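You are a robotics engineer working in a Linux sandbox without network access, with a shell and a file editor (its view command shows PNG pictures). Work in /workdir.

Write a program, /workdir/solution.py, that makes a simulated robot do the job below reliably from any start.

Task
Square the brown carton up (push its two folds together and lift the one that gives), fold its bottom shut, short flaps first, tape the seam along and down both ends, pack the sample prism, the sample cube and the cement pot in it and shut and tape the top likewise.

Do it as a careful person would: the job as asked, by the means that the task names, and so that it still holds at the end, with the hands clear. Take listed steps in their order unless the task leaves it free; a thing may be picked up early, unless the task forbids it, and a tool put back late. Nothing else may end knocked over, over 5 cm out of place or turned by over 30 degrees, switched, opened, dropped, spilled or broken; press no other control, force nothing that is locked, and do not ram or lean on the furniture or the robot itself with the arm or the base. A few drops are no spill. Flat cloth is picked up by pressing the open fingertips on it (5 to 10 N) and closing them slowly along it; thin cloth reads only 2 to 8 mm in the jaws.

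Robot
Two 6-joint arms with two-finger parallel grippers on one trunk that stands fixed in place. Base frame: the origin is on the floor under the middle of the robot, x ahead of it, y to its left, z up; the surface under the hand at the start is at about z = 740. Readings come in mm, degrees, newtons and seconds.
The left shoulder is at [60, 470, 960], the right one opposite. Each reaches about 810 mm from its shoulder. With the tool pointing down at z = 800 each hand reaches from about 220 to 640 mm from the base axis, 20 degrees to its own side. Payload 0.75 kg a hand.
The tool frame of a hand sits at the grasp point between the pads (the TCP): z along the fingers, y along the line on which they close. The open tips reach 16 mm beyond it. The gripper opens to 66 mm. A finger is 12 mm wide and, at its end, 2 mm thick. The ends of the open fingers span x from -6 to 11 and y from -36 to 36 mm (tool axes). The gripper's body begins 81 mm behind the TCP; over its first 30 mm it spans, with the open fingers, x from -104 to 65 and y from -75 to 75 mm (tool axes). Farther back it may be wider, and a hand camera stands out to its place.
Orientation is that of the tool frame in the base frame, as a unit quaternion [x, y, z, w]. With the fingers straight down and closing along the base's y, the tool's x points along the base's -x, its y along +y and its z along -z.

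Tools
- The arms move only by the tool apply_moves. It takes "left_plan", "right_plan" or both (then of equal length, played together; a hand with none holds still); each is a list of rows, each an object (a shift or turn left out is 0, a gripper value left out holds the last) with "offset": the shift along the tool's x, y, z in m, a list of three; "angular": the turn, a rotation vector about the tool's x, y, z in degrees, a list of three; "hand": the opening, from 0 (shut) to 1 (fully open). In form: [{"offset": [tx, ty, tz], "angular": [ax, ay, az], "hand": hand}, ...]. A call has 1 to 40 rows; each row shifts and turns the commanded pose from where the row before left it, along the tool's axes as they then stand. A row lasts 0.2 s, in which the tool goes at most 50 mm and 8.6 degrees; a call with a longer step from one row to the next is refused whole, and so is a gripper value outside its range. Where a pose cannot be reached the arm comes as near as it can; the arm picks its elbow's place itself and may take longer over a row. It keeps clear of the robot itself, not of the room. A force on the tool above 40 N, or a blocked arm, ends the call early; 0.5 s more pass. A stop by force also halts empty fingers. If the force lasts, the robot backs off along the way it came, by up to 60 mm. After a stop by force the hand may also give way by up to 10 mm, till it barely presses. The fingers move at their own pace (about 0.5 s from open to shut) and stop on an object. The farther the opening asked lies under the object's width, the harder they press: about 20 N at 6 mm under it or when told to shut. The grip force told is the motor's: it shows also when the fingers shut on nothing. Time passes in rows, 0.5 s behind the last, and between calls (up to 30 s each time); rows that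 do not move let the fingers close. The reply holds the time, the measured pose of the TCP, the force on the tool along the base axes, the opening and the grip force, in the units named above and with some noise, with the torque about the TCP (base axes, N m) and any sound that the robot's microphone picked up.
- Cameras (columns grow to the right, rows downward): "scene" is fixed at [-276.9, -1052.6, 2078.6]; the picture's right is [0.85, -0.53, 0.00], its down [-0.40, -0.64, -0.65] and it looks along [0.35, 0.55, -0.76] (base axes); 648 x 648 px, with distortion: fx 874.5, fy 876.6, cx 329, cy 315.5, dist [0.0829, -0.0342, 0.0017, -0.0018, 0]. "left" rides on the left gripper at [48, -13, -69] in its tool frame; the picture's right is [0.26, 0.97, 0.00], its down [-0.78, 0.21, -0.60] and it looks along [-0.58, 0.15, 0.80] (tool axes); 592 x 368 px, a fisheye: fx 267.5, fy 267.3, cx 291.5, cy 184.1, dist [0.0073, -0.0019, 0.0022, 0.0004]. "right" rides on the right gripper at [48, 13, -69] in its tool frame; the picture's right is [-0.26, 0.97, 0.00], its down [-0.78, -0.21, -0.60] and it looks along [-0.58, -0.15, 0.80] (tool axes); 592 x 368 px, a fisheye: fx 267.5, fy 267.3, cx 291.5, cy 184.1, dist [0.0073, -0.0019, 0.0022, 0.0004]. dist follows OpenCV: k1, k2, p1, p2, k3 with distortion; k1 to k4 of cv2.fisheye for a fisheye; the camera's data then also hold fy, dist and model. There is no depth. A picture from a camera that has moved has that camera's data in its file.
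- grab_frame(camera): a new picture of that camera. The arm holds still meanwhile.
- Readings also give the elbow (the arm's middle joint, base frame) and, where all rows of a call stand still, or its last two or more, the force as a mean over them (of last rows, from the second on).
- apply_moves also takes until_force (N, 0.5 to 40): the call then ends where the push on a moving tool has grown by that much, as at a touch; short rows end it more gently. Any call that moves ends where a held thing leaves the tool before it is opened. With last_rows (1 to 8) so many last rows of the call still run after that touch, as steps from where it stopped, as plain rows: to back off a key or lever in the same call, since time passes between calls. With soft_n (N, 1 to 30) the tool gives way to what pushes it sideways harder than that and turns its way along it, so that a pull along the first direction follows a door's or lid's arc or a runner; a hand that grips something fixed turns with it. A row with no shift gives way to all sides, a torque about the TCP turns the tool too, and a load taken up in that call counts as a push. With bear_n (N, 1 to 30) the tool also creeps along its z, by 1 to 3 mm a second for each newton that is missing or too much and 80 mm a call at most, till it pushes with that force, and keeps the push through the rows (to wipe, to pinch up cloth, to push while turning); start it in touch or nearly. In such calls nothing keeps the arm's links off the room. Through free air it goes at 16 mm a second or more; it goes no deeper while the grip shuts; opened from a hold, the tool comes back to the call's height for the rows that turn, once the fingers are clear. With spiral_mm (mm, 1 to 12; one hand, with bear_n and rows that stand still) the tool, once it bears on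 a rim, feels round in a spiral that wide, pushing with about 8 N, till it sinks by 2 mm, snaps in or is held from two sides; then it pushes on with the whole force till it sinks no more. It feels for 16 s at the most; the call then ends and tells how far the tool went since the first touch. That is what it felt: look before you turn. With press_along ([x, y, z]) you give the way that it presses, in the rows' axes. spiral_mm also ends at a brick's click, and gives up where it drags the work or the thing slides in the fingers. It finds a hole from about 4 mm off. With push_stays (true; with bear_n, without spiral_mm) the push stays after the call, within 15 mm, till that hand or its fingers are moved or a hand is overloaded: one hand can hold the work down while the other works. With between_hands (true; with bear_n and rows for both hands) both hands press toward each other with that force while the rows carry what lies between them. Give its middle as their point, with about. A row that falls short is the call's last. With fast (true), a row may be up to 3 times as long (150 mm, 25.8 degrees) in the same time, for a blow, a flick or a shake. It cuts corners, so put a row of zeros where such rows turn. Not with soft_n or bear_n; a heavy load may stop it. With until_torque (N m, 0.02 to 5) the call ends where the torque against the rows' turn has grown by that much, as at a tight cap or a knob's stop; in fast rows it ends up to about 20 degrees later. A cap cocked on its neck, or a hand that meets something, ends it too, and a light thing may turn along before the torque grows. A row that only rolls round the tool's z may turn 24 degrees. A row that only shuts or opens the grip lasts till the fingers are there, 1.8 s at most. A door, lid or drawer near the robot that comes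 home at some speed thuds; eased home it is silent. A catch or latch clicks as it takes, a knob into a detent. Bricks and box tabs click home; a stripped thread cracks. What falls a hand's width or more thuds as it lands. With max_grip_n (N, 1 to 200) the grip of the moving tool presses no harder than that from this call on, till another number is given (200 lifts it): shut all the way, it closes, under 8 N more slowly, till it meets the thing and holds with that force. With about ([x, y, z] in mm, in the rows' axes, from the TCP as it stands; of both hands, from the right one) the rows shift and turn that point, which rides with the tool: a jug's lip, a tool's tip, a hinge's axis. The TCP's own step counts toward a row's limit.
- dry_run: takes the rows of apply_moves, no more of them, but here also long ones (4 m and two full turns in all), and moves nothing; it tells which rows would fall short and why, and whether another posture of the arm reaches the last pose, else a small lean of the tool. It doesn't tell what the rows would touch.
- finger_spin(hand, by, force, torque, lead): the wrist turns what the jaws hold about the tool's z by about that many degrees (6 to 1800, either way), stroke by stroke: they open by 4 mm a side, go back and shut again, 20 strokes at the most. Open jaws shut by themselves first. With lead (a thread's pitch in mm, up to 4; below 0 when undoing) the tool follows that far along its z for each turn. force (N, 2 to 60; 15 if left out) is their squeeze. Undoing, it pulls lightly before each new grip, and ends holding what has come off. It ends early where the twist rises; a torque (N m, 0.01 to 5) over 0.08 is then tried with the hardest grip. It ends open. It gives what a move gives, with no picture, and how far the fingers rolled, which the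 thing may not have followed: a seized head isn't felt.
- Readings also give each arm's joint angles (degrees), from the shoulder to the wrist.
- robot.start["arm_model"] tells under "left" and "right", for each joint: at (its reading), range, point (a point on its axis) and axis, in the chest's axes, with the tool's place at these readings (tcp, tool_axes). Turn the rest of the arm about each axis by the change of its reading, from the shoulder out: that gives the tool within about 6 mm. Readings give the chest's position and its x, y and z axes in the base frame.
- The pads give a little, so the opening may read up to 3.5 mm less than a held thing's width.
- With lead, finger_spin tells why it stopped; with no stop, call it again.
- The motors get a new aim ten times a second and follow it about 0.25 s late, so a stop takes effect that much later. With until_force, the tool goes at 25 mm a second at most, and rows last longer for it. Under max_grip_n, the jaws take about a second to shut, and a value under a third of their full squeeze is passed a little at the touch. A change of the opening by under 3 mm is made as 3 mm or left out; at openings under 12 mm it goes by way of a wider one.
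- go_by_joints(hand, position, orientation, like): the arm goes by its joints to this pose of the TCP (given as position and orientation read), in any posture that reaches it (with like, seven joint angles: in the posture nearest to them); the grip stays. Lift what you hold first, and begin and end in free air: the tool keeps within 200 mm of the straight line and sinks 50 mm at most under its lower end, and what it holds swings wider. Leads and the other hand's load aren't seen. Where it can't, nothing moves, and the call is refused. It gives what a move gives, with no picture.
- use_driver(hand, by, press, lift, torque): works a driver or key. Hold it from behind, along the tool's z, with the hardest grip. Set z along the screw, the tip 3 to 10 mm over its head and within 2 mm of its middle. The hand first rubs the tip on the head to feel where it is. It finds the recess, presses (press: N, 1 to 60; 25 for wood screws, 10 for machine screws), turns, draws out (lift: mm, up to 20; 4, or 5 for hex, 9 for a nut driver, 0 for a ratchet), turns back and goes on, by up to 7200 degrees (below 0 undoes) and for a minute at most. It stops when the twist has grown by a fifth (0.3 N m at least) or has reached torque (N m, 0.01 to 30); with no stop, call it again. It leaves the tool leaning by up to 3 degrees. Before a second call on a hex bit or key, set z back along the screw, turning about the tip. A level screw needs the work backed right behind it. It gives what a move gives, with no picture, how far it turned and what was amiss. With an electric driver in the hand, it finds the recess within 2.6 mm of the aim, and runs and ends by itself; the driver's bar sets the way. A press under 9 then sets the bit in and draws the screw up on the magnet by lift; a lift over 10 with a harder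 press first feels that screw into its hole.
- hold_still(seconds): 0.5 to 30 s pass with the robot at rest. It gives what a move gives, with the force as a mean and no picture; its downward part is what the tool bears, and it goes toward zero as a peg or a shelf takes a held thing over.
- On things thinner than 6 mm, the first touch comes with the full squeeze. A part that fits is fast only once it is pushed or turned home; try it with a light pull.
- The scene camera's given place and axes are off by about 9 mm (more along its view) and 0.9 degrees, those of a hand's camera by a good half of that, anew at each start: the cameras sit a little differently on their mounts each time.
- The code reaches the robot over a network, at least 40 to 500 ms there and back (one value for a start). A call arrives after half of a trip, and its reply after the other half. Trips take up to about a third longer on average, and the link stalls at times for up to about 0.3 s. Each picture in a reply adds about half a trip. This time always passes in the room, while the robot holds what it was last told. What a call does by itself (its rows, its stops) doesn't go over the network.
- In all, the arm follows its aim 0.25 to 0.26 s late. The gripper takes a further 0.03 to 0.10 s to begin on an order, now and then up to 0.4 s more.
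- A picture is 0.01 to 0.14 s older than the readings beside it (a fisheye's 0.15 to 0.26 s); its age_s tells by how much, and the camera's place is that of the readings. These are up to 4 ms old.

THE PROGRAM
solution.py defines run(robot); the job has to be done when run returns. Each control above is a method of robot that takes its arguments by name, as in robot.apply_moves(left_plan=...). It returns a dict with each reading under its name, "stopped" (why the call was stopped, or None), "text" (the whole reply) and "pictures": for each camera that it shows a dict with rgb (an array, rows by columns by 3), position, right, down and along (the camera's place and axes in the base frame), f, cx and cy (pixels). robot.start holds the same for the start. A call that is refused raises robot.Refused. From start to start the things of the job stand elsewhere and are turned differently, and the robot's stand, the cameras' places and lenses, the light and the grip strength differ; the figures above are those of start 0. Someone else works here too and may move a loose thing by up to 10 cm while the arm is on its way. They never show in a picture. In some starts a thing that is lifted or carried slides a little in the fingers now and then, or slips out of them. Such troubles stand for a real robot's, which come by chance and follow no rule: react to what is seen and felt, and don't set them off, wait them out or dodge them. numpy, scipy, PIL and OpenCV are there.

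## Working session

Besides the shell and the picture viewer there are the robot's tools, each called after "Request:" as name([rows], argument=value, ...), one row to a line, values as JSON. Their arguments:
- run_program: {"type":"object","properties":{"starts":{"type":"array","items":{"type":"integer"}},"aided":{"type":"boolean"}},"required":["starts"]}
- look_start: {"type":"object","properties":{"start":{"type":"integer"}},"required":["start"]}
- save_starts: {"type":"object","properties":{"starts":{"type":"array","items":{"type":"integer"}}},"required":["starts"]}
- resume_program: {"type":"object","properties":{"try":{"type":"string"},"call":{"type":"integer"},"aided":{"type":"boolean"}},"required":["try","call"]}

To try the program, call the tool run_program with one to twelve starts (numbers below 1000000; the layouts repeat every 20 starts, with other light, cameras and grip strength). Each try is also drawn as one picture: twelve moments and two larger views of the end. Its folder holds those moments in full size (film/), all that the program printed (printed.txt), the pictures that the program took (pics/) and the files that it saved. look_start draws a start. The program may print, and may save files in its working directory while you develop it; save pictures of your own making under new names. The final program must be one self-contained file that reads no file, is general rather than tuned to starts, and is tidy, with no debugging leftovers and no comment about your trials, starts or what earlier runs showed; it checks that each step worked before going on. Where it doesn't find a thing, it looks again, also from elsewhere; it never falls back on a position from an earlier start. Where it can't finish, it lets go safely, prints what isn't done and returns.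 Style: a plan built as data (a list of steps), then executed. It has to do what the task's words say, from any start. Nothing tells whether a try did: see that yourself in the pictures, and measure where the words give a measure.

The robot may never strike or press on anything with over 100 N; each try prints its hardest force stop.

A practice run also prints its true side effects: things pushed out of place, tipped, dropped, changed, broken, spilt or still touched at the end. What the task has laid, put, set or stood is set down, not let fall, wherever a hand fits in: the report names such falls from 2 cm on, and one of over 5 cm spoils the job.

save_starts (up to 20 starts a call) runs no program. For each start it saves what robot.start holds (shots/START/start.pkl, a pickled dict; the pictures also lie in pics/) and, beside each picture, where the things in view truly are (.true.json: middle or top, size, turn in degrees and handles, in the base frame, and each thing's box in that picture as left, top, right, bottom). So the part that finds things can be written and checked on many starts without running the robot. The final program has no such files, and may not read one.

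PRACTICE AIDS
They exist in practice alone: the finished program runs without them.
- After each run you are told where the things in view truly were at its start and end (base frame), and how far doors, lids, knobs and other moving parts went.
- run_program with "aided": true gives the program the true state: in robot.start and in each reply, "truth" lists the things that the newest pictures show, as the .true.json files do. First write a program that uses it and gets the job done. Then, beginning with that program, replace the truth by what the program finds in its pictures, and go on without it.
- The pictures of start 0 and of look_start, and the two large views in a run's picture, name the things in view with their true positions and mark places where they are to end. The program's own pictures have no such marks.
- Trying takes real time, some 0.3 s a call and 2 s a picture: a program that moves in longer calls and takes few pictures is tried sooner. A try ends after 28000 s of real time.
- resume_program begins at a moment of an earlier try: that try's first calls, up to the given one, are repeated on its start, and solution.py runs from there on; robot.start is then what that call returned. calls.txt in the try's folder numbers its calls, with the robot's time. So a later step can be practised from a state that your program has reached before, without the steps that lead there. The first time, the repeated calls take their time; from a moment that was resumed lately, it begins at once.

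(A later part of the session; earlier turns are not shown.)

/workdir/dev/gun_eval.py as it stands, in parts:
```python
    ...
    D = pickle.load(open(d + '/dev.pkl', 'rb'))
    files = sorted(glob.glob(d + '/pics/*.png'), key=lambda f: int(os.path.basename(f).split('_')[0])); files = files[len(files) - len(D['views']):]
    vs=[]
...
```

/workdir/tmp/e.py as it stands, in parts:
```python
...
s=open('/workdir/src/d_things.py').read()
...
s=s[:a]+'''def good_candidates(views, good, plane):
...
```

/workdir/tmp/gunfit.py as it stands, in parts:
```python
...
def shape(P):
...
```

View /workdir/tmp/s.png

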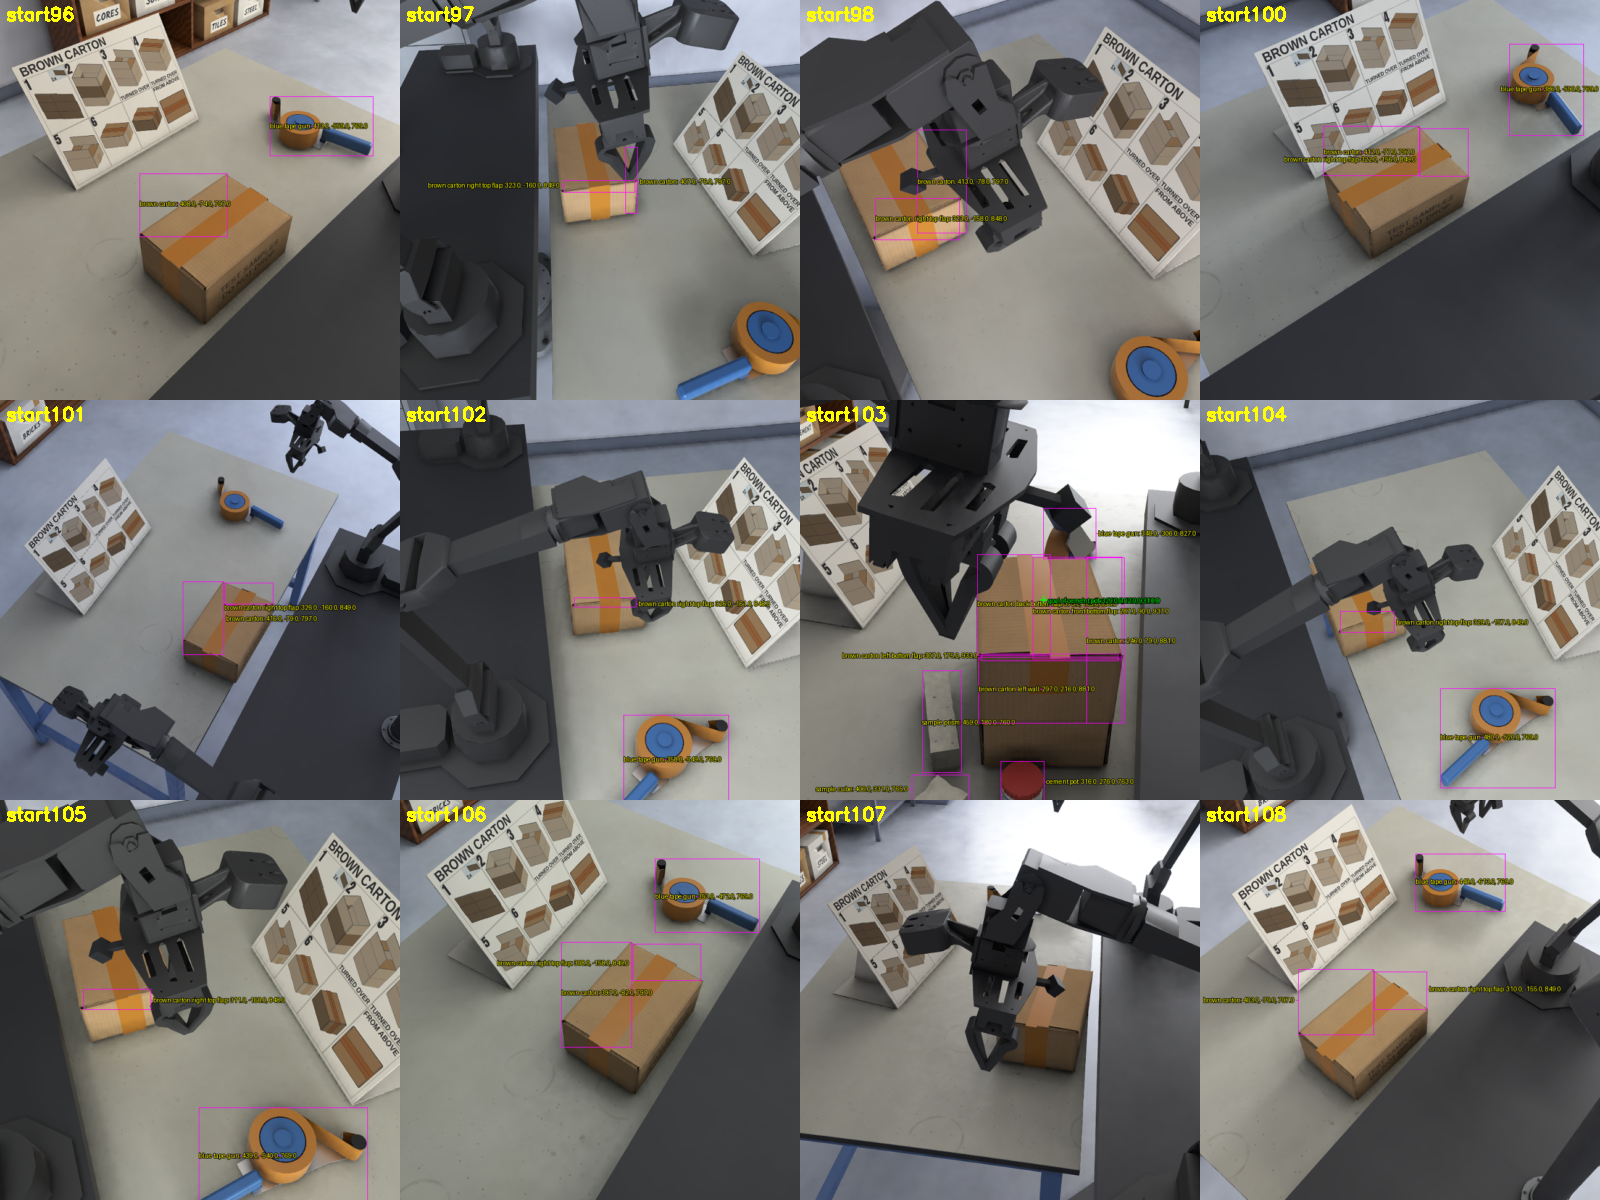

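View /workdir/runs/126_start103/film.png

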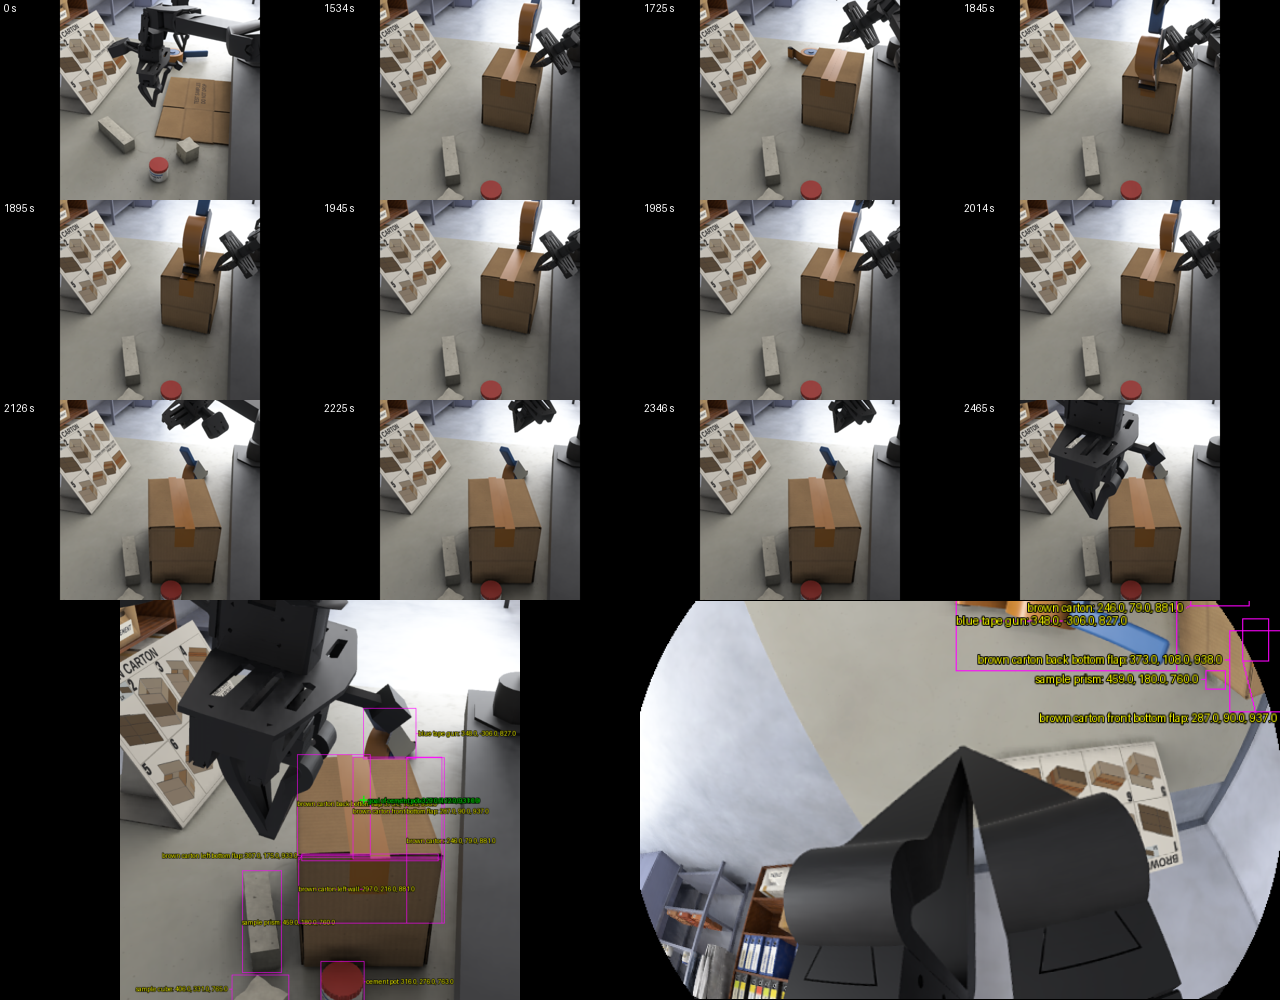

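```bash
cd /workdir; cat src/h_tape.py
```

```text
# ---------------------------------------------------------------------------------------- tape

GUN_PINCH, GUN_WEIGHT = vec(-76, -17, 27), 4.0          # where the pads take the handle
HANGING_X = 470.0                                       # from here on a gun that slips falls clear of the platform
PINCH_POINT = vec(2, 0, 12)                             # about which the gun swings in a light grip, in the tool frame
# A seat: how far the gun has swung, rocked and twisted between the pads, its shift toward one of them,
# and where along and across the handle they pinch it.
SEAT = vec(22.5, 0, 0, 0, -80, 28)


def gun_hold(seat):
    """The gun's pose in the tool frame, for one seat or many."""
    swing, rock, twist, shift, along, across = np.moveaxis(seat, -1, 0)
    pinched = np.stack([along, np.full_like(along, HANDLE[1]), across], -1)
    return pose(PINCH_POINT + shift[..., None] * Y, spin(1, swing - 90) @ spin(2, rock) @ spin(0, twist)) @ pose(-pinched)


def hold_gun(job, seat):
    job.seat, hold = seat, gun_hold(seat)
    job.holds["right"] = ("tape gun", hold)
    job.right.load, job.right.contact = (GUN_WEIGHT, apply(hold, GUN_CENTRE)), apply(hold, ROLLER)
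    job.right.cargo = np.column_stack([apply(hold, GUN_BALLS[:, :3]), GUN_BALLS[:, 3]])


def fit_seat(job, seats, sigma):
    """Measures how the gun sits in the hand, beginning with the best of some seats; tells whether it is seen there."""
    views, tool = [job.look("right"), job.look("scene", cargo=False)], job.right.tool()
    if job.right.width < 12:
        raise Trouble("the tape gun has left the hand")
    middle = tool @ gun_hold(seats.mean(0))
    glossy = apply(middle, HANDLE + np.linspace(20, -60, 5)[:, None] * X)
    views[0].hiding = np.column_stack([glossy, np.full(5, 17)])
    for used, least in ((views, 0.38), (views[:1], 0.48)):
        seat = seats[sweep(used, HELD_GUN.at(middle), tool @ gun_hold(seats) @ inv(middle), 1.5)]
        found = fit(used, lambda x: HELD_GUN.at(tool @ gun_hold(seat + x)), sigma, step=4, slack=1)
        if found.share > least and found.count > 20:
            hold_gun(job, seat + found.x)
            truth_gun(job, found)  #dev
            return True
        log('  unseen', len(used), found.count, found.share)  #dev
    return False


def sight_gun(job):
    """Measures the seat of a gun that may have slid anywhere between the pads; tells whether it is seen."""
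    return fit_seat(job, SEAT + grid(span(16, 2), span(7, 1.4), (0,), (0,), span(20, 4), span(5, 5)), (4, 4, 0.3, 0.5, 4, 2))


def measure_gun(job):
    if not sight_gun(job):
        raise Trouble("the tape gun is not seen in the hand")


def follow_gun(job):
    """Measures how far the gun has swung and rocked between the fingers, as it does under load."""
    seats = job.seat * (1, 0, 0, 0, 1, 1) + grid(span(5, 1), span(13, 1), *[(0,)] * 4)
    if not fit_seat(job, seats, (3, 4, 0.3, 0.5, 2, 0.5)):
        measure_gun(job)


def roomiest(job, ways):
    """Of several lists of poses for the right hand at the gun, the one that has the most room and leans least."""
    def rating(way):
        q = job.right.joints(np.array(way))
        if not easy(q).all() or np.abs(np.diff(q, axis=0)).max() > 150:
            return -1e3
        room = job.clearance("right", q, ignore=("gun", "table")).min()
        return min(room, 20) - 30 * way[0][2, 2] - 0.01 * np.abs(q[0] - HOME).sum()

    return max(ways, key=rating)


def sweep_gun(job, start, way, push=NONE):
    """Leads the shut right fingertips from a point along a way."""
    hands = [pointing(start, heading(angle), dip) for angle in range(0, 360, 30) for dip in (88, 75, 62)]
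    above, T, end = roomiest(job, [[shifted(T, 100 * Z), T, shifted(T, way)] for T in hands])
    job.grip("right", 0)
    job.travel("right", above)
    job.move(speed=8, right=[shifted(T, 8 * Z), (T, push * Z), (end, push), end, shifted(end, 100 * Z)])
    job.gun = None


def way_home(job):
    return (apply(job.gun_home, GUN_CENTRE) - apply(job.gun, GUN_CENTRE)) * (1, 1, 0)


def topple_gun(job):
    """Tips the gun over by the top of its roll: onto its plate, unless that takes it far from its first place."""
    way = -job.gun[:3, 2] * (-1 if way_home(job) @ job.gun[:3, 2] > 120 else 1)
    sweep_gun(job, apply(job.gun, ROLL) + 52 * Z + 6 * way, 58 * way, way - 7 * Z)


def drag_gun(job):
    """Draws the gun toward its first place, with the fingertips on its roll."""
    way, top = way_home(job), apply(job.gun, GUN_CENTRE) * (1, 1, 0) + (TABLE + 57) * Z
    sweep_gun(job, top, unit(way) * min(110, norm(way)), 3 * unit(way) - 8 * Z)


def lower_gun(job):
    """Takes a leaning gun by its handle, draws it off what it leans on and lets it down."""
    grip, head = apply(job.gun, (GUN_PINCH[0], *HANDLE[1:])), apply(job.gun, ROLLER)
    toward, way = unit(job.gun[:3, 0] * (1, 1, 0)), way_home(job)
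    way = unit(way) * np.clip(norm(way), 130, 200)
    flat = (head + way - norm(head - grip) * toward) * (1, 1, 0) + (TABLE + 45) * Z
    stops = [grip + 90 * Z, grip, grip + 10 * Z, grip + 10 * Z + way, flat]
    above, *stops = roomiest(job, [[pointing(stop, sign * toward, dip, at=PINCH_POINT) for stop in stops]
                                   for sign in (1, -1) for dip in (90, 75, 60, 45)])
    job.grip("right", 1)
    job.travel("right", above)
    job.move(speed=8, rest=2, right=stops[0])
    job.grip("right", 0, 12)
    job.gun = None
    job.move(speed=8, rest=2, right=stops[1:])
    job.grip("right", 1)
    job.shift("right", 120 * Z, speed=15)


def over_gun(job, place, height=0, dip=90):
    """The right hand over the handle of a gun that lies flat, turned as far toward its line as the wrist goes."""
    pinch, toward = apply(place, GUN_PINCH) + height * Z, unit(place[:3, 0] * (1, 1, 0)) * np.sign(place[2, 2])
    hands = [pointing(pinch, spin(2, turn) @ toward, dip, at=PINCH_POINT) for turn in (0, 4, -4, 8, -8, 11, -11)]
    return next((T for T in hands if easy(job.right.joints(T))), hands[0])


def holding_gun_up(job, place, dip=90):
    """The right hand high enough for the gun to hang, and so far out that it would fall clear of the platform."""
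    toward = unit(place[:3, 0] * (1, 1, 0)) * np.sign(place[2, 2])
    ahead = np.clip((HANGING_X - apply(place, GUN_PINCH)[0]) / toward[0], 0, 160) if min(toward[0], place[2, 2]) > 0.5 else 0
    return shifted(over_gun(job, place, 275, dip), ahead * toward)


def see_gun(job, reach):
    """Measures the gun from the right hand above it; forgets its place if it is not seen there."""
    scene, hand = job.look("scene"), job.look("right")
    place, found = fit_on_table([scene, hand], GUN, job.gun, reach)
    if found.share < 0.55:
        place, found = fit_on_table([hand], GUN, job.gun, reach)
    truth_place('blue tape gun', place, found)  #dev
    job.gun = place if found.share > 0.5 and found.count > 30 else None


def come_to_gun(job):
    """Takes the open right hand over the gun's handle, after bringing the gun to lie flat and within reach."""
    def handy():
        q = job.right.joints(np.array([over_gun(job, job.gun), holding_gun_up(job, job.gun)]))
        log('  handy', easy(q), job.clearance("right", q, ignore=("gun", "table")))  #dev
        return easy(q).all() and job.clearance("right", q, ignore=("gun", "table")).min() > 4

    for _ in range(8):
        if job.gun is None:
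            job.find_gun()
        if not lies_level(job.gun):
            lower_gun(job)
        elif abs(job.gun[2, 2]) < 0.5:
            topple_gun(job)
        elif not handy() and norm(way_home(job)) > 40:
            drag_gun(job)
        else:
            before = job.gun
            job.grip("right", 1)
            job.travel("right", over_gun(job, before, 110))
            see_gun(job, 14)
            if job.gun is not None and gap(job.gun, before)[0] < 10:
                return
    raise Trouble("the tape gun does not stay in its place")


def take_gun(job):
    """Lifts the gun in a light grip, so that it swings down, leans the hand and grips hard."""
    come_to_gun(job)
    place = job.gun
    T, trim = over_gun(job, place), job.settle("right", over_gun(job, place, 28)) * (1, 1, 0)
    T = shifted(T, job.feel("right", shifted(T, trim + (TABLE - apply(T, FINGERTIP)[2]) * Z)) * Z)
    job.settle("right", T)
    job.grip("right", 0, 12)
    width = job.grip("right", 0, 12)
    log('  gun width', width)  #dev
    if abs(width - 21) > 6:
        raise Trouble("the hand has missed the tape gun")
    job.gun = None
    hold_gun(job, SEAT * (0, 1, 1, 1, 1, 1))
    job.move(speed=10, right=holding_gun_up(job, place))
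    job.travel("right", holding_gun_up(job, job.gun_home))
    hold_gun(job, SEAT)
    job.move(turn=3, rest=3, right=holding_gun_up(job, job.gun_home, 55))
    job.grip("right", 0)
    sight_gun(job)


# The roller's way: its place along the seam and above the carton's middle, the gun's pitch, the push along the seam
# and down, how far that push rocks the gun in the fingers (as last seen, if not given), and a shift aside.
WALL, FIRM = 135.5, 6.3                                 # the roller's place on an end wall; the rock at which the pads hold
TO_START = ((-156, 70, -68), (-156, 40, -78), (-156, 15, -86), (-138, 15, -86))
UP_START = ((15, -86), (28, -82), (40, -78), (50, -74))    # height and pitch; the push is what the tape needs to take
OVER_START = ((-WALL, 57, -70, 2, 0, 5), (-WALL, 66, -66, 0.5, 0, 2), (-122, 74, -63), (-108, 72, -62))
FIRST_STRETCH = ((-108, 68, -62, 0.7, 5, 0.7), (-104, 68, -62, 1, 8, 3.3), (-88, 68, -62, 1, 10, 5.5), (-68, 68, -63, 1, 10, FIRM))
ALONG_SEAM = ((-40, 67, -62, 1, 10, FIRM), (0, 67, -60, 1, 10, FIRM), (40, 67, -58, 1, 9, FIRM), (75, 68, -52, 0.5, 7, FIRM),
              (100, 68, -45, 0.5, 5.5, FIRM), (112, 68, -38, 0.5, 4.5, 6))
OVER_END = ((114, 69, -35, 0, 3, 4), (116, 69, -35, 0, 1.5, 1), (120, 72, -35, 0, 0, -1.5), (139, 68, -35))
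DOWN_END = tuple((WALL, height, -35, -5.5, 0, -FIRM, -4) for height in (36, 26, 15))
CUT = ((WALL, 4, -35, -5.5, 0, -FIRM, -4), *((WALL, 4, pitch, -3.2, 0, -FIRM, -4) for pitch in (-42, -50, -57)),
       (170, 2, -50))


def roller_at(job, along, height, pitch, forward=0, down=0, rock=None, aside=0):
    """The right hand's pose and push for the roller at a place over the carton; less steep if out of reach."""
    frame, seat = job.carton.frame, job.seat.copy()
    seat[1] = seat[1] if rock is None else rock
    give = np.interp(along, (-WALL, WALL), (2.6, 0.6))  # by which the loaded arm stands farther out than it reads

    def hand(less):
        R = frame[:3, :3] @ spin(1, 180 + pitch + less) @ spin(0, -90)
        return pose(apply(frame, (along, aside - give, height)) - R @ ROLLER, R) @ inv(gun_hold(seat))

    return job.right.within_reach(hand), forward * job.carton.along - down * Z


def roll(job, waypoints, speed=5):
    """Leads the roller through waypoints; gives the sounds heard: "rip" as tape runs off, "snap" as it parts."""
    job.heard.clear()
    for waypoint in waypoints:
        job.move(speed=speed, turn=2, rest=2, right=roller_at(job, *waypoint))
        follow_gun(job)
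        truth_roller(job, waypoint)  #dev
    return set(job.heard)


def on_start_wall(job, height, pitch, push):
    """A waypoint on the left wall, shifted against the drift that the wall's slight skew gives the roller."""
    return -WALL, height, pitch, push, 0, FIRM, job.carton.shear - 92


def stick_tape(job, height, pitch, pushes):
    """Presses the roller on the left wall, harder and then to either side, till tape runs off.

    Gives a push that keeps it running; the seam is taken to lie where the tape has stuck."""
    carton, most = job.carton, pushes[-1]
    for push, aside in [(push, 0) for push in pushes] + [(most, -8), (most, 8), (most + 1.5, 0)]:
        base = shifted(carton.base, aside * carton.frame[:3, 1])
        off_wall = [(-WALL - 5, height, pitch)] * int(gap(base, job.carton.base)[0] > 1)
        job.carton = carton._replace(base=base)
        if "rip" in roll(job, off_wall + [on_start_wall(job, height, pitch, push)], 4):
            return np.clip(push + 0.5, 4.5, 6)
    raise Trouble("the tape does not take on the carton's end")


def climb_start_wall(job):
    """Sticks the tape's end on the left wall and rolls it up to the edge; gives the sounds heard on the way."""
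    push = stick_tape(job, *UP_START[0], (3, 4, 5))
    heard = roll(job, [on_start_wall(job, *stop, push) for stop in UP_START[1:3]])
    if "rip" not in heard:
        push = stick_tape(job, *UP_START[2], (push + 1, push + 1.5))
    return heard | roll(job, [on_start_wall(job, *UP_START[3], push)])


def roller_place(job):
    return apply(inv(job.carton.frame), job.right.tip)


def meet_end_wall(job):
    """Brings the roller onto the right wall below its edge, on which it would ride up; gives the sounds heard."""
    heard = set()
    for height in (46, 40, 34):
        heard |= roll(job, [(141, height + 2, -35), (WALL, height, -35, -2.5, 0, -3.5, -2), (WALL, height, -35, -4.5, 0, -6, -4)], 4)
        if roller_place(job)[2] < TOP - 6:
            return heard
    raise Trouble("the roller does not get over the carton's edge")


def press_beside_seam(job):
    """Moves the left fingertips out of the gun's way, to keep the carton from sliding."""
    beside = FOLD_NEAR._replace(offset=-20, radius=24)
    T, job.pressing = job.left.goal, False
    job.move(speed=8, left=[(T, -3 * Z), shifted(T, 14 * Z - 10 * job.carton.frame[:3, 1]),
                            on_flap(job, "left", beside, 90, above=16)[0], on_flap(job, "left", beside, 90, 14)])


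def tape_seam(job):
    """Lays one strip up the left wall, along the seam and down the right wall, and cuts it."""
    near = shifted(job.right.goal, (job.carton.frame[0, 3] + 20 - job.right.tip[0]) * X + 50 * Z)
    job.move(speed=20, turn=4, right=[near, roller_at(job, 250, 100, -65, aside=60)])
    measure_gun(job)
    job.move(speed=20, turn=4, right=[roller_at(job, 60, 100, -55, aside=80), roller_at(job, -150, 100, -60, aside=60)])
    job.move(speed=5, left=(job.left.goal, job.left.push - 2.5 * Z))
    measure_gun(job)
    roll(job, TO_START, 8)
    heard = climb_start_wall(job) | roll(job, OVER_START + FIRST_STRETCH)
    press_beside_seam(job)
    job.glance_at_carton("left")
    heard |= roll(job, ALONG_SEAM) | roll(job, OVER_END, 4) | meet_end_wall(job) | roll(job, DOWN_END, 4)
    cut = "snap" in roll(job, CUT, 5)
    job.move(speed=8, left=[(job.left.goal, -2 * Z), shifted(job.left.goal, 25 * Z), shifted(job.left.goal, 90 * Z)])
    if "snap" in heard or not cut:
        raise Trouble("the tape has not gone on in one strip")


def bare_places(carton, views):
    """The places along the seam and down the end walls that have the hue of the card beside them, and no gloss."""
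    places = [(along, TOP, Z) for along in span(108, 18)]
    places += [(end * (HALF_LONG + BOARD), TOP - depth, end * carton.along) for end in (-1, 1) for depth in (12, 22, 32)]
    band, bare = span(14, 2), []
    for along, height, outward in places:
        points, contrasts = apply(carton.frame, grid((along,), np.r_[band, band / 2 - 44, band / 2 + 44], (height,))), []
        for view in views:
            if view.sees(points).all() and unit(view.T[:3, 3] - points[0]) @ outward > 0.2:
                brown, grey = (np.median(view.sample(tint, view.project(points)).reshape(3, -1), 1) for tint in ("brown", "grey"))
                contrasts.append(np.abs(brown[0] - brown[1:]).min() + 2 * max(grey[0] - grey[1:].max(), 0))
        log('  tape', along, height, np.round(100 * np.array(contrasts)))  #dev
        if contrasts and max(contrasts) < 0.045:
            bare.append((along, height))
    return bare


def check_tape(job):
    """Looks at the strip from above and from both ends."""
    frame = job.carton.frame
    for side in SIDES:
        job.grip(side, 1)
    above = job.look_at("right", apply(frame, (-50, 0, TOP)), apply(frame, (30, 0, TOP + 220)))
    for side, end in reversed(SIGN.items()):
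        job.face(side, apply(frame, (90 * end, 0, TOP)), apply(frame, (290 * end, 0, TOP + 130)))
    views = job.measure_carton(*SIDES)
    if job.carton.shows_open(views, job.gun):
        raise Trouble("the tape does not hold the flaps")
    if bare_places(job.carton, views + [above]):
        raise Trouble("the tape does not run all the way")


def lay_gun_down(job):
    """Stands the gun on its roller end at its first place and lets it swing flat in a light grip."""
    home, hold = job.gun_home, job.holds["right"][1]
    foot, grip = ROLLER * (1, 1, 0), apply(inv(hold), PINCH_POINT)

    def gun(pitch):
        return home @ pose(foot) @ pose(NONE, spin(1, pitch)) @ pose(-foot - 12 * sind(pitch) * X)

    def hand(pitch, dip):
        return pointing(apply(gun(pitch), grip), home[:3, 0], dip, at=PINCH_POINT)

    along, _, height = roller_place(job)
    if along < WALL + 20:
        job.move(speed=15, turn=3, right=[roller_at(job, stop, 110, -60, aside=70) for stop in np.linspace(along, 280, 3)])
    elif along < 240:
        job.move(speed=8, turn=2, right=roller_at(job, 300, height + 10, -50))
    upright, dip = gun(72) @ inv(hold), 72 - atand(hold[0, 0], hold[2, 0])
    level_with = shifted(upright, (job.right.goal[0, 3] - upright[0, 3]) * X + 60 * Z)
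    job.move(speed=20, turn=4, right=[level_with, shifted(upright, 45 * Z)])
    job.move(speed=6, rest=2, right=upright)
    job.right.load = (GUN_WEIGHT / 2, PINCH_POINT)
    job.grip("right", 0, 12)
    job.move(speed=7, turn=3, right=[hand(72 * (1 - t), dip + (90 - dip) * min(1, 1.3 * t)) for t in np.linspace(0.15, 1, 8)])
    job.forget_hold("right")
    job.gun = home
    job.move(rest=2, right=job.right.goal)
    job.grip("right", 1)
    job.shift("right", 120 * Z, speed=15)


def put_gun_back(job):
    """Lays the gun down, and anew if it does not lie as it did at first."""
    for _ in range(3):
        if "right" in job.holds:
            lay_gun_down(job)
            see_gun(job, 28)
        if job.gun is None:
            job.find_gun()
        distance, angle = gap(job.gun, job.gun_home)
        if distance < 38 and angle < 20:
            return
        take_gun(job)
    raise Trouble("the tape gun does not come to lie in its place")
```

```bash
cd /workdir; awk '$2>1500 && $4=="grab_frame"' runs/126_start103/calls.txt | awk '{printf "%s:%d ", $1, $2}' | cut -c1-1500; echo; ls runs/126_start103/pics | grep png | tail -130 | head -75 | tr '\n' ' '
```

```text
930:1504 931:1504 934:1509 935:1510 938:1516 939:1517 942:1523 943:1523 946:1528 947:1529 950:1533 951:1534 954:1538 955:1538 958:1542 959:1543 962:1548 963:1548 966:1553 967:1554 970:1558 971:1558 974:1562 975:1563 978:1567 979:1568 982:1572 983:1572 986:1576 987:1577 990:1581 991:1581 994:1586 995:1586 998:1590 999:1591 1002:1595 1003:1595 1006:1599 1007:1600 1010:1604 1011:1605 1014:1609 1015:1610 1018:1615 1019:1616 1022:1621 1023:1622 1026:1627 1027:1628 1030:1634 1031:1635 1052:1691 1054:1693 1056:1695 1058:1715 1060:1716 1062:1719 1064:1721 1066:1725 1068:1726 1074:1737 1076:1739 1099:1785 1100:1785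 1103:1793 1104:1793 1108:1802 1109:1803 1112:1809 1113:1810 1116:1814 1117:1815 1120:1820 1121:1820 1124:1824 1125:1824 1128:1829 1129:1830 1132:1834 1133:1834 1136:1839 1137:1839 1140:1844 1141:1844 1144:1849 1145:1849 1148:1854 1149:1854 1152:1859 1153:1859 1156:1865 1157:1865 1160:1870 1161:1870 1164:1874 1165:1875 1168:1879 1169:1879 1172:1884 1173:1884 1176:1889 1177:1889 1179:1895 1181:1896 1184:1902 1185:1903 1188:1909 1189:1909 1192:1915 1193:1915 1196:1922 1197:1922 1200:1929 1201:1929 1204:1935 1205:1935 1208:1940 1209:1940 1212:1944 1213:1945 1216:1949 1217:1950 1220:1955 1221:1955 1224:1960 1225:1960 1228:1965 1229:1965 1232:1969 1233:1969 1236:1974 1237:1975 1240:1979 1241:1979 1244:1983 1245:1984 1248:1989 1249:1989 1252:1995 1253:1995 1256:2000 1257:2001 1260:2006 1261:2006 1264:2013 1265:2014 1279:2040 1281:2042 1283:2044 1286:2064 1288:2066 1290:2068 1300:2

688_scene.png 691_right.png 692_scene.png 695_right.png 696_scene.png 699_right.png 700_scene.png 702_scene.png 704_left.png 707_right.png 708_scene.png 711_right.png 712_scene.png 715_right.png 716_scene.png 719_right.png 720_scene.png 723_right.png 724_scene.png 727_right.png 728_scene.png 731_right.png 732_scene.png 735_right.png 736_scene.png 739_right.png 740_scene.png 743_right.png 744_scene.png 747_right.png 748_scene.png 751_right.png 752_scene.png 755_right.png 756_scene.png 759_right.png 760_scene.png 763_right.png 764_scene.png 767_right.png 768_scene.png 771_right.png 772_scene.png 775_right.png 776_scene.png 779_right.png 780_scene.png 783_right.png 784_scene.png 787_right.png 788_scene.png 791_right.png 792_scene.png 795_right.png 796_scene.png 799_right.png 800_scene.png 803_right.png 804_scene.png 807_right.png 808_scene.png 811_right.png 812_scene.png 823_scene.png 825_right.png 832_right.png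 835_scene.png 837_left.png 839_right.png 850_scene.png 852_left.png 854_right.png 857_scene.png 859_left.png 861_scene.png 
```

```bash
cd /workdir; cat > dev/calls_pics.py <<'EOF'
"""calls_pics.py FOLDER CALL... : mosaic of the pictures grabbed at these calls -> tmp/s.png"""
import sys, glob, os, cv2, numpy as np
d = glob.glob('/workdir/runs/' + sys.argv[1] + '*')[0]
calls = [int(l.split()[0]) for l in open(d + '/calls.txt') if 'grab_frame' in l]
files = sorted(glob.glob(d + '/pics/*.png'), key=lambda f: int(os.path.basename(f).split('_')[0]))[-len(calls):]
F = dict(zip(calls, files)); ims = []
for c in map(int, sys.argv[2:]):
    im = cv2.imread(F[c]); im = cv2.resize(im, (592, 368)) if im.shape[0] == 368 else cv2.resize(im[140:508, 28:620], (592, 368))
    cv2.putText(im, f'{c} {os.path.basename(F[c])}', (4, 16), 0, 0.6, (0, 255, 255), 2); ims.append(im)
while len(ims) % 3: ims.append(0 * ims[0])
cv2.imwrite('/workdir/tmp/s.png', np.vstack([np.hstack(ims[i:i + 3]) for i in range(0, len(ims), 3)]))
EOF
python3 dev/calls_pics.py 126_start103 1058 1060 1062 1064 1066 1068
```

```text
(no output)
```

View /workdir/tmp/s.png

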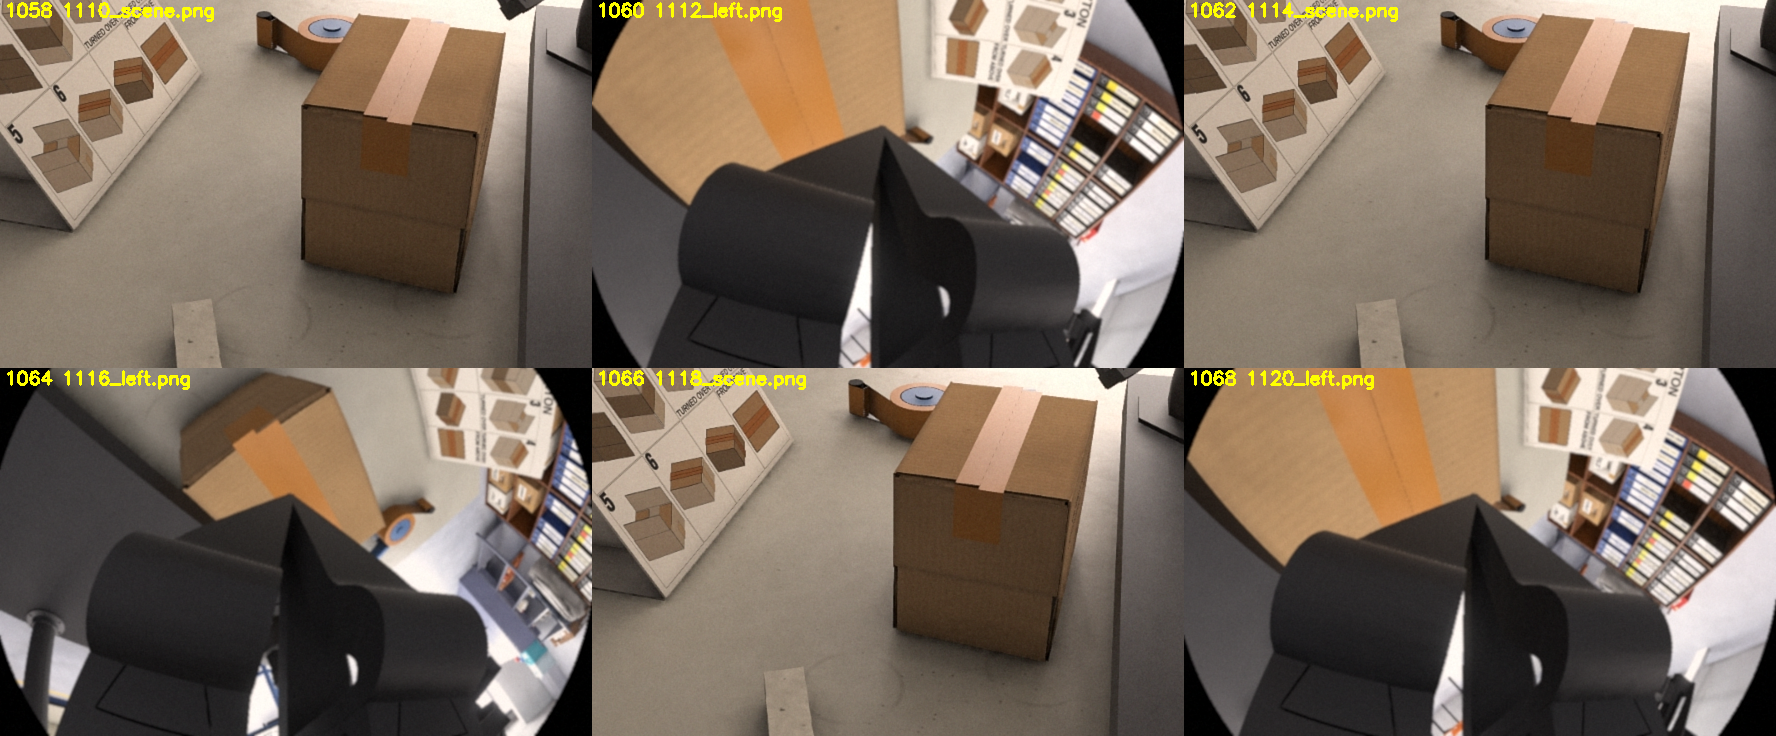

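```bash
cd /workdir; sed -n '985,1057p' runs/126_start103/calls.txt | awk '{printf "%s:%d:%s ", $1, $2, substr($4,1,2)}'; echo;  awk '$2>1200 && $2<1500 && $4=="grab_frame"' runs/126_start103/calls.txt | awk '{printf "%s:%d ", $1, $2}' | cut -c1-1500
```

```text
985:1576:ho 986:1576:gr 987:1577:gr 988:1579:ap 989:1581:ho 990:1581:gr 991:1581:gr 992:1584:ap 993:1586:ho 994:1586:gr 995:1586:gr 996:1589:ap 997:1590:ho 998:1590:gr 999:1591:gr 1000:1593:ap 1001:1594:ho 1002:1595:gr 1003:1595:gr 1004:1598:ap 1005:1599:ho 1006:1599:gr 1007:1600:gr 1008:1603:ap 1009:1604:ho 1010:1604:gr 1011:1605:gr 1012:1608:ap 1013:1609:ho 1014:1609:gr 1015:1610:gr 1016:1614:ap 1017:1615:ho 1018:1615:gr 1019:1616:gr 1020:1620:ap 1021:1621:ho 1022:1621:gr 1023:1622:gr 1024:1625:ap 1025:1627:ho 1026:1627:gr 1027:1628:gr 1028:1633:ap 1029:1634:ho 1030:1634:gr 1031:1635:gr 1032:1640:ap 1033:1643:ho 1034:1644:ap 1035:1645:ap 1036:1648:ap 1037:1652:ap 1038:1658:ap 1039:1661:ap 1040:1663:ap 1041:1672:ap 1042:1673:ap 1043:1675:ap 1044:1678:ap 1045:1680:ap 1046:1682:go 1047:1684:go 1048:1686:go 1049:1688:go 1050:1689:go 1051:1691:go 1052:1691:gr 1053:1693:ho 1054:1693:gr 1055:1695:ho 1056:1695:gr 1057:1714:go 
755:1201 756:1201 759:1208 760:1208 771:1248 773:1249 780:1260 783:1266 785:1268 787:1269 798:1287 800:1289 802:1291 805:1315 807:1317 809:1319 811:1321 819:1335 821:1337 845:1384 846:1385 849:1393 850:1393 854:1402 855:1403 858:1409 859:1409 862:1414 863:1415 866:1419 867:1420 870:1424 871:1425 874:1429 875:1430 878:1434 879:1435 882:1439 883:1439 886:1444 887:1444 890:1449 891:1450 894:1454 895:1455 898:1460 899:1460 902:1465 903:1465 906:1469 907:1470 910:1474 911:1475 914:1479 915:1480 918:1484 919:1484 921:1490 923:1492 926:1497 927:1498 
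```

```bash
cd /workdir; python3 dev/calls_pics.py 126_start103 760 773 780 783 785 787
```

```text
(no output)
```

View /workdir/tmp/s.png

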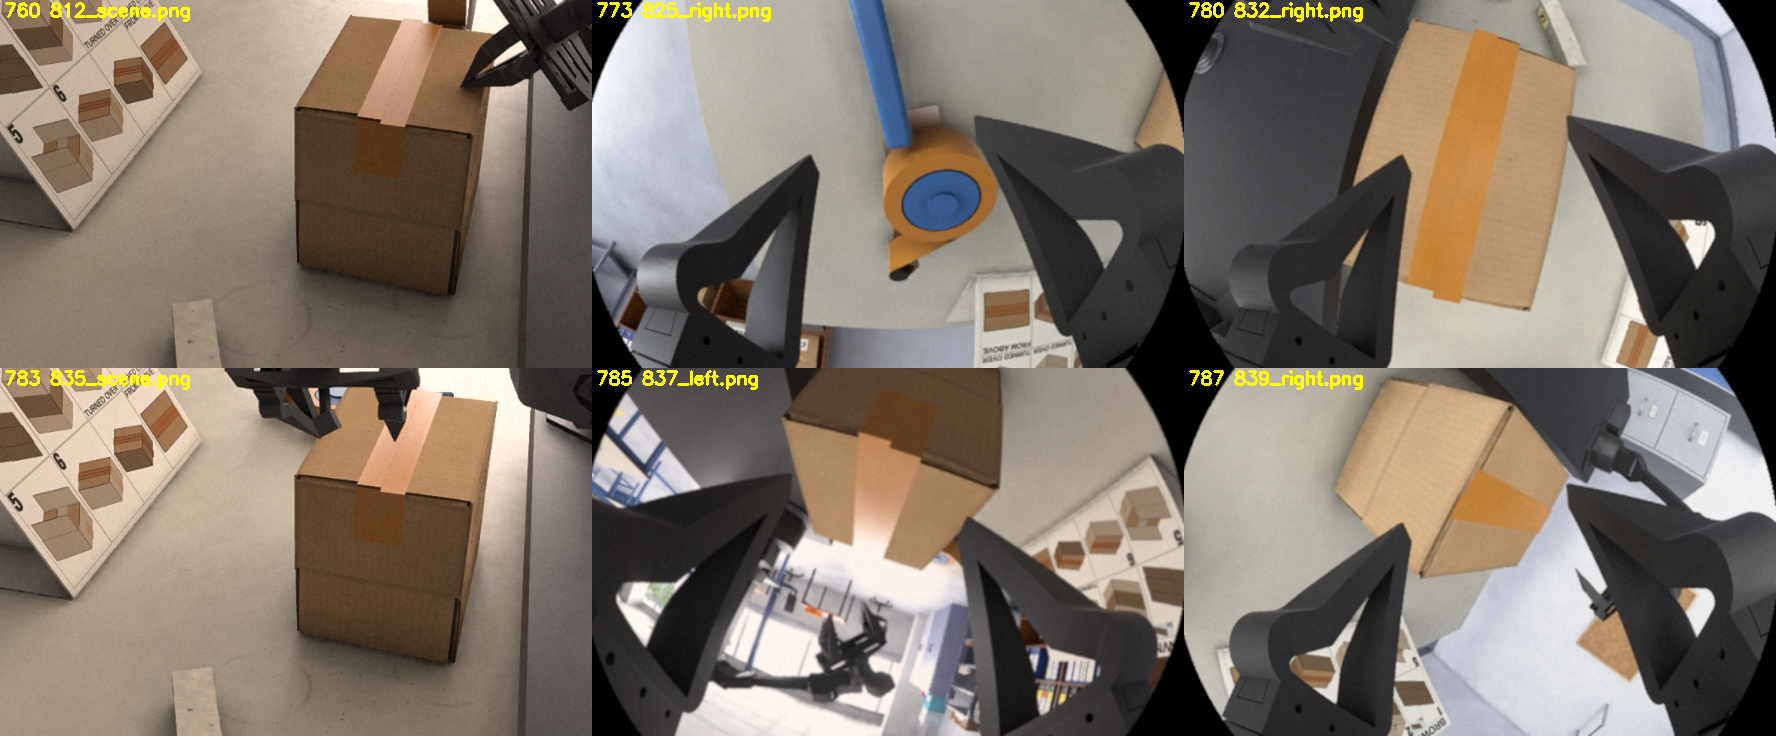

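```bash
cd /workdir; dev/build until "gun back"; cat dev/wall.py | head -30; grep -n "def find_carton" -A34 src/g_carton.py; grep -n "def centre_carton" -A50 src/g_carton.py
```

```text
import sys,glob,re
import numpy as np
num=lambda s:[float(x) for x in re.findall(r'-?\d+\.?\d*',s)]
for t in sys.argv[1:]:
  for d in sorted(glob.glob(f'runs/{int(t):03d}_start*')):
    L=open(d+'/log.txt').read().split('\n'); out=None; hold=None; seq=[]
    for l in L:
        if 'hold pivot' in l and '| true' in l:
            a,b=l.split('| true'); hold=(num(a.split('grip')[1])[:3],num(b.split('grip')[1])[:3],num(a.split('inplane')[1])[0],num(b.split('inplane')[1])[0])
        if '===== tape' in l: first=hold; out=f'{d[5:8]}:{d[14:]} {l.split()[3][0]}'; seq=[]
        m=re.search(r'roll \((-135.5), (\d+), (-\d+), ([\d.]+).* at \[(.*?)\] pitch (-\d+) true \[(.*?)\] (\[.*?\])',l)
        if m and out:
            e,tr=num(m[5]),num(m[7])
            if not seq: out+=f' grip0 {first[0][0]:.0f}/{first[1][0]:.0f} grip {hold[0][0]:.0f}/{hold[1][0]:.0f} rk {hold[2]:.1f}/{hold[3]:.1f} p {m[6]} a {e[0]:.0f}/{tr[0]:.0f} n {e[1]:.0f}/{tr[1]:.0f} h {e[2]:.0f}/{tr[2]:.0f} |'
            if int(m[2])<=50: seq.append(f"{tr[2]:.0f}"+('@'+m[4] if m[2]=='15' else '')+'R'*m[8].count('rip'))
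            if m[2]=='50': print(out,' '.join(seq)); out=None
        if 'TROUBLE' in l and out and seq: print(out,' '.join(seq),'TROUBLE'); out=None
8:def find_carton(job):
9-    """Measures the carton when it is not known how its walls and flaps stand."""
10-    guesses = []
11-    for carton in filter(None, (job.carton, job.turning)):
12-        guesses.append(carton)
13-        if carton.stance == "lying":
14-            guesses += [carton._replace(shear=shear) for shear in (FLAT, 12, 24, 36, 50, 64, 78)]
15-        else:
16-            guesses += [carton._replace(upper=vec(near, short, far, short)) for near, far, short in FLAP_GUESSES]
17-        if carton.stance == "bottom up" and carton.upper.max() < 45:
18-            guesses += [carton._replace(base=nudged(carton.base, (0, 0, skew)), shear=90 - skew) for skew in (-25, 20, 38)]
19-    was_shut = (job.carton.upper == SHUT).all() and job.turning is None
20-    views = job.look_round_carton(guesses=guesses)
21-    shut, job.turning = job.carton._replace(upper=SHUT), None
22-    if job.carton.upper[[NEAR, FAR]].min() > 70 or was_shut and not shut.shows_open(views, job.gun):
23-        job.carton = shut
24-
25-
26-def sheet_path(job):
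27-    """Base poses through which the flat carton can slide to its spot, well clear of the gun."""
28-    start, goal = job.carton.base, job.spot("lying")
29-    middle = pose(HALF_WIDE * X)
30-    A, B = start @ middle, goal @ middle
31-    rim = [(u, v, 0) for u in np.linspace(-120, 290, 15) for v in (-142, -70, 0, 70, 142)]
32-    rated = []
33-    for left, early in itertools.product((0, 30, 60), (0, 0.5, 1)):
34-        via = pose(A[:3, 3] + (0.5 + early / 2) * (B[:3, 3] - A[:3, 3]) + left * Y, blend(A, B, 0.5 - early / 2)[:3, :3])
35-        path = [blend(P, Q, t) @ inv(middle) for P, Q in ((A, via), (via, B)) for t in (0.25, 0.5, 0.75, 1)]
36-        room = room_from([GUN.bounds(job.gun)], apply(np.array(path), rim)).min()
37-        rated.append((min(room, 15) - 0.03 * left - early, [start] + path))
38-    return max(rated, key=lambda r: r[0])[1]
39-
40-
41-def slide_grip(job, side, path, places):
42-    """A hand's poses with the fingertips at one of some places on the flat carton along a path; or None."""
270:def centre_carton(job):
271-    """Brings a standing carton that has been moved back to its spot: lifted and squared anew if bottom up, else slid."""
272-    for _ in range(3):
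273-        if job.carton_centred() and abs(job.carton.shear - 90) < (11 if job.carton.stance == "upright" else 4.2):
274-            return
275-        if job.pressing:
276-            job.pressing = False
277-            job.move(speed=8, left=[(job.left.goal, -2 * Z), shifted(job.left.goal, 25 * Z), shifted(job.left.goal, 120 * Z)])
278-            find_carton(job)
279-            continue
280-        stance = job.carton.stance
281-        height, lift, down, shear = {"bottom up": (28, 14, 0, SQUARE), "upright": (15, 0, 5, 180 - SQUARE)}[stance]
282-        goal = job.carton._replace(base=job.spot(stance), shear=shear)
283-        toe = best_toe(job, height * Z, down)
284-        log('  toe', toe)  #dev
285-        pivot = (goal.base[0, 3], goal.frame[2, 3] + height + lift)
286-        turn_between_hands(job, height * Z, (0, 0), down, int(stance == "bottom up" and toe == 0), pivot, goal, toe)
287-
288-
289-TOP, SEAM_FORCE = 57.3, 13.0                            # the shut flaps' height over the middle; what holds them
290-CREASE_ANGLES, CREASE_MOMENTS = (0, 12, 30, 60, 90, 160), vec(0, 200, 330, 420, 450, 500)    # N mm, of a long flap
291-# How a fingertip leads a flap: where on it, and with what heading (from the carton's x), dip and roll of the hand.
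292-Stroke = namedtuple("Stroke", "flap offset radius bearing dips roll")
293-FOLD_LEFT = Stroke(LEFT, 0, 60, 0, (10, 58, 69, 85), 0)      # square to the flap at first, else the tips slide and the tube shears
294-FOLD_RIGHT = Stroke(RIGHT, 0, 60, 180, (10, 58, 69, 85), 0)
295-HOLD_LEFT = Stroke(LEFT, 42, 40, 0, (33, 33, 33, 33), 0)
296-FOLD_NEAR = Stroke(NEAR, 10, 66, 70, (33, 45, 45, 45), 90)
297-FOLD_FAR = Stroke(FAR, -10, 56, 210, (50, 50, 50, 50), 0)
298-EASE_FAR = FOLD_FAR._replace(offset=0, radius=74)       # takes less force, for a carton that is not pushed back
299-
300-
301-def on_flap(job, side, stroke, angle, force=0.0, away=0.0, above=0.0):
302-    """The pose that has a fingertip on a flap at an angle, and a push that folds the flap on."""
303-    flap = job.carton.flap_frame(stroke.flap, angle)
304-    point = apply(flap, (stroke.offset, -3.3 - away, stroke.radius)) + above * Z
305-    bearing = yaw_of(job.carton.base) + stroke.bearing + (job.carton.shear - 90) * (stroke.flap % 2)
306-    dip = np.interp(angle, (0, 90, 130, 160), stroke.dips)
307-    T = job.arms[side].within_reach(lambda turn: pointing(point, heading(bearing - turn), dip, stroke.roll))
308-    return T, force * flap[:3, 1]
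309-
310-
311-def come_to_flaps(job, **strokes):
312-    """Brings shut fingertips to just outside standing flaps."""
313-    job.approach_at_spot(lambda _: {side: on_flap(job, side, stroke, 0, away=55, above=45)[0] for side, stroke in strokes.items()})
314-    job.move(**{side: [on_flap(job, side, stroke, 0, away=away)[0] for away in (40, 14)] for side, stroke in strokes.items()})
315-
316-
317-def fold(job, angles, **strokes):
318-    """Leads flaps through angles; each hand pushes as much more or less as it takes to keep up."""
319-    extra = dict.fromkeys(strokes, 0.0)
320-    for angle in angles:
```

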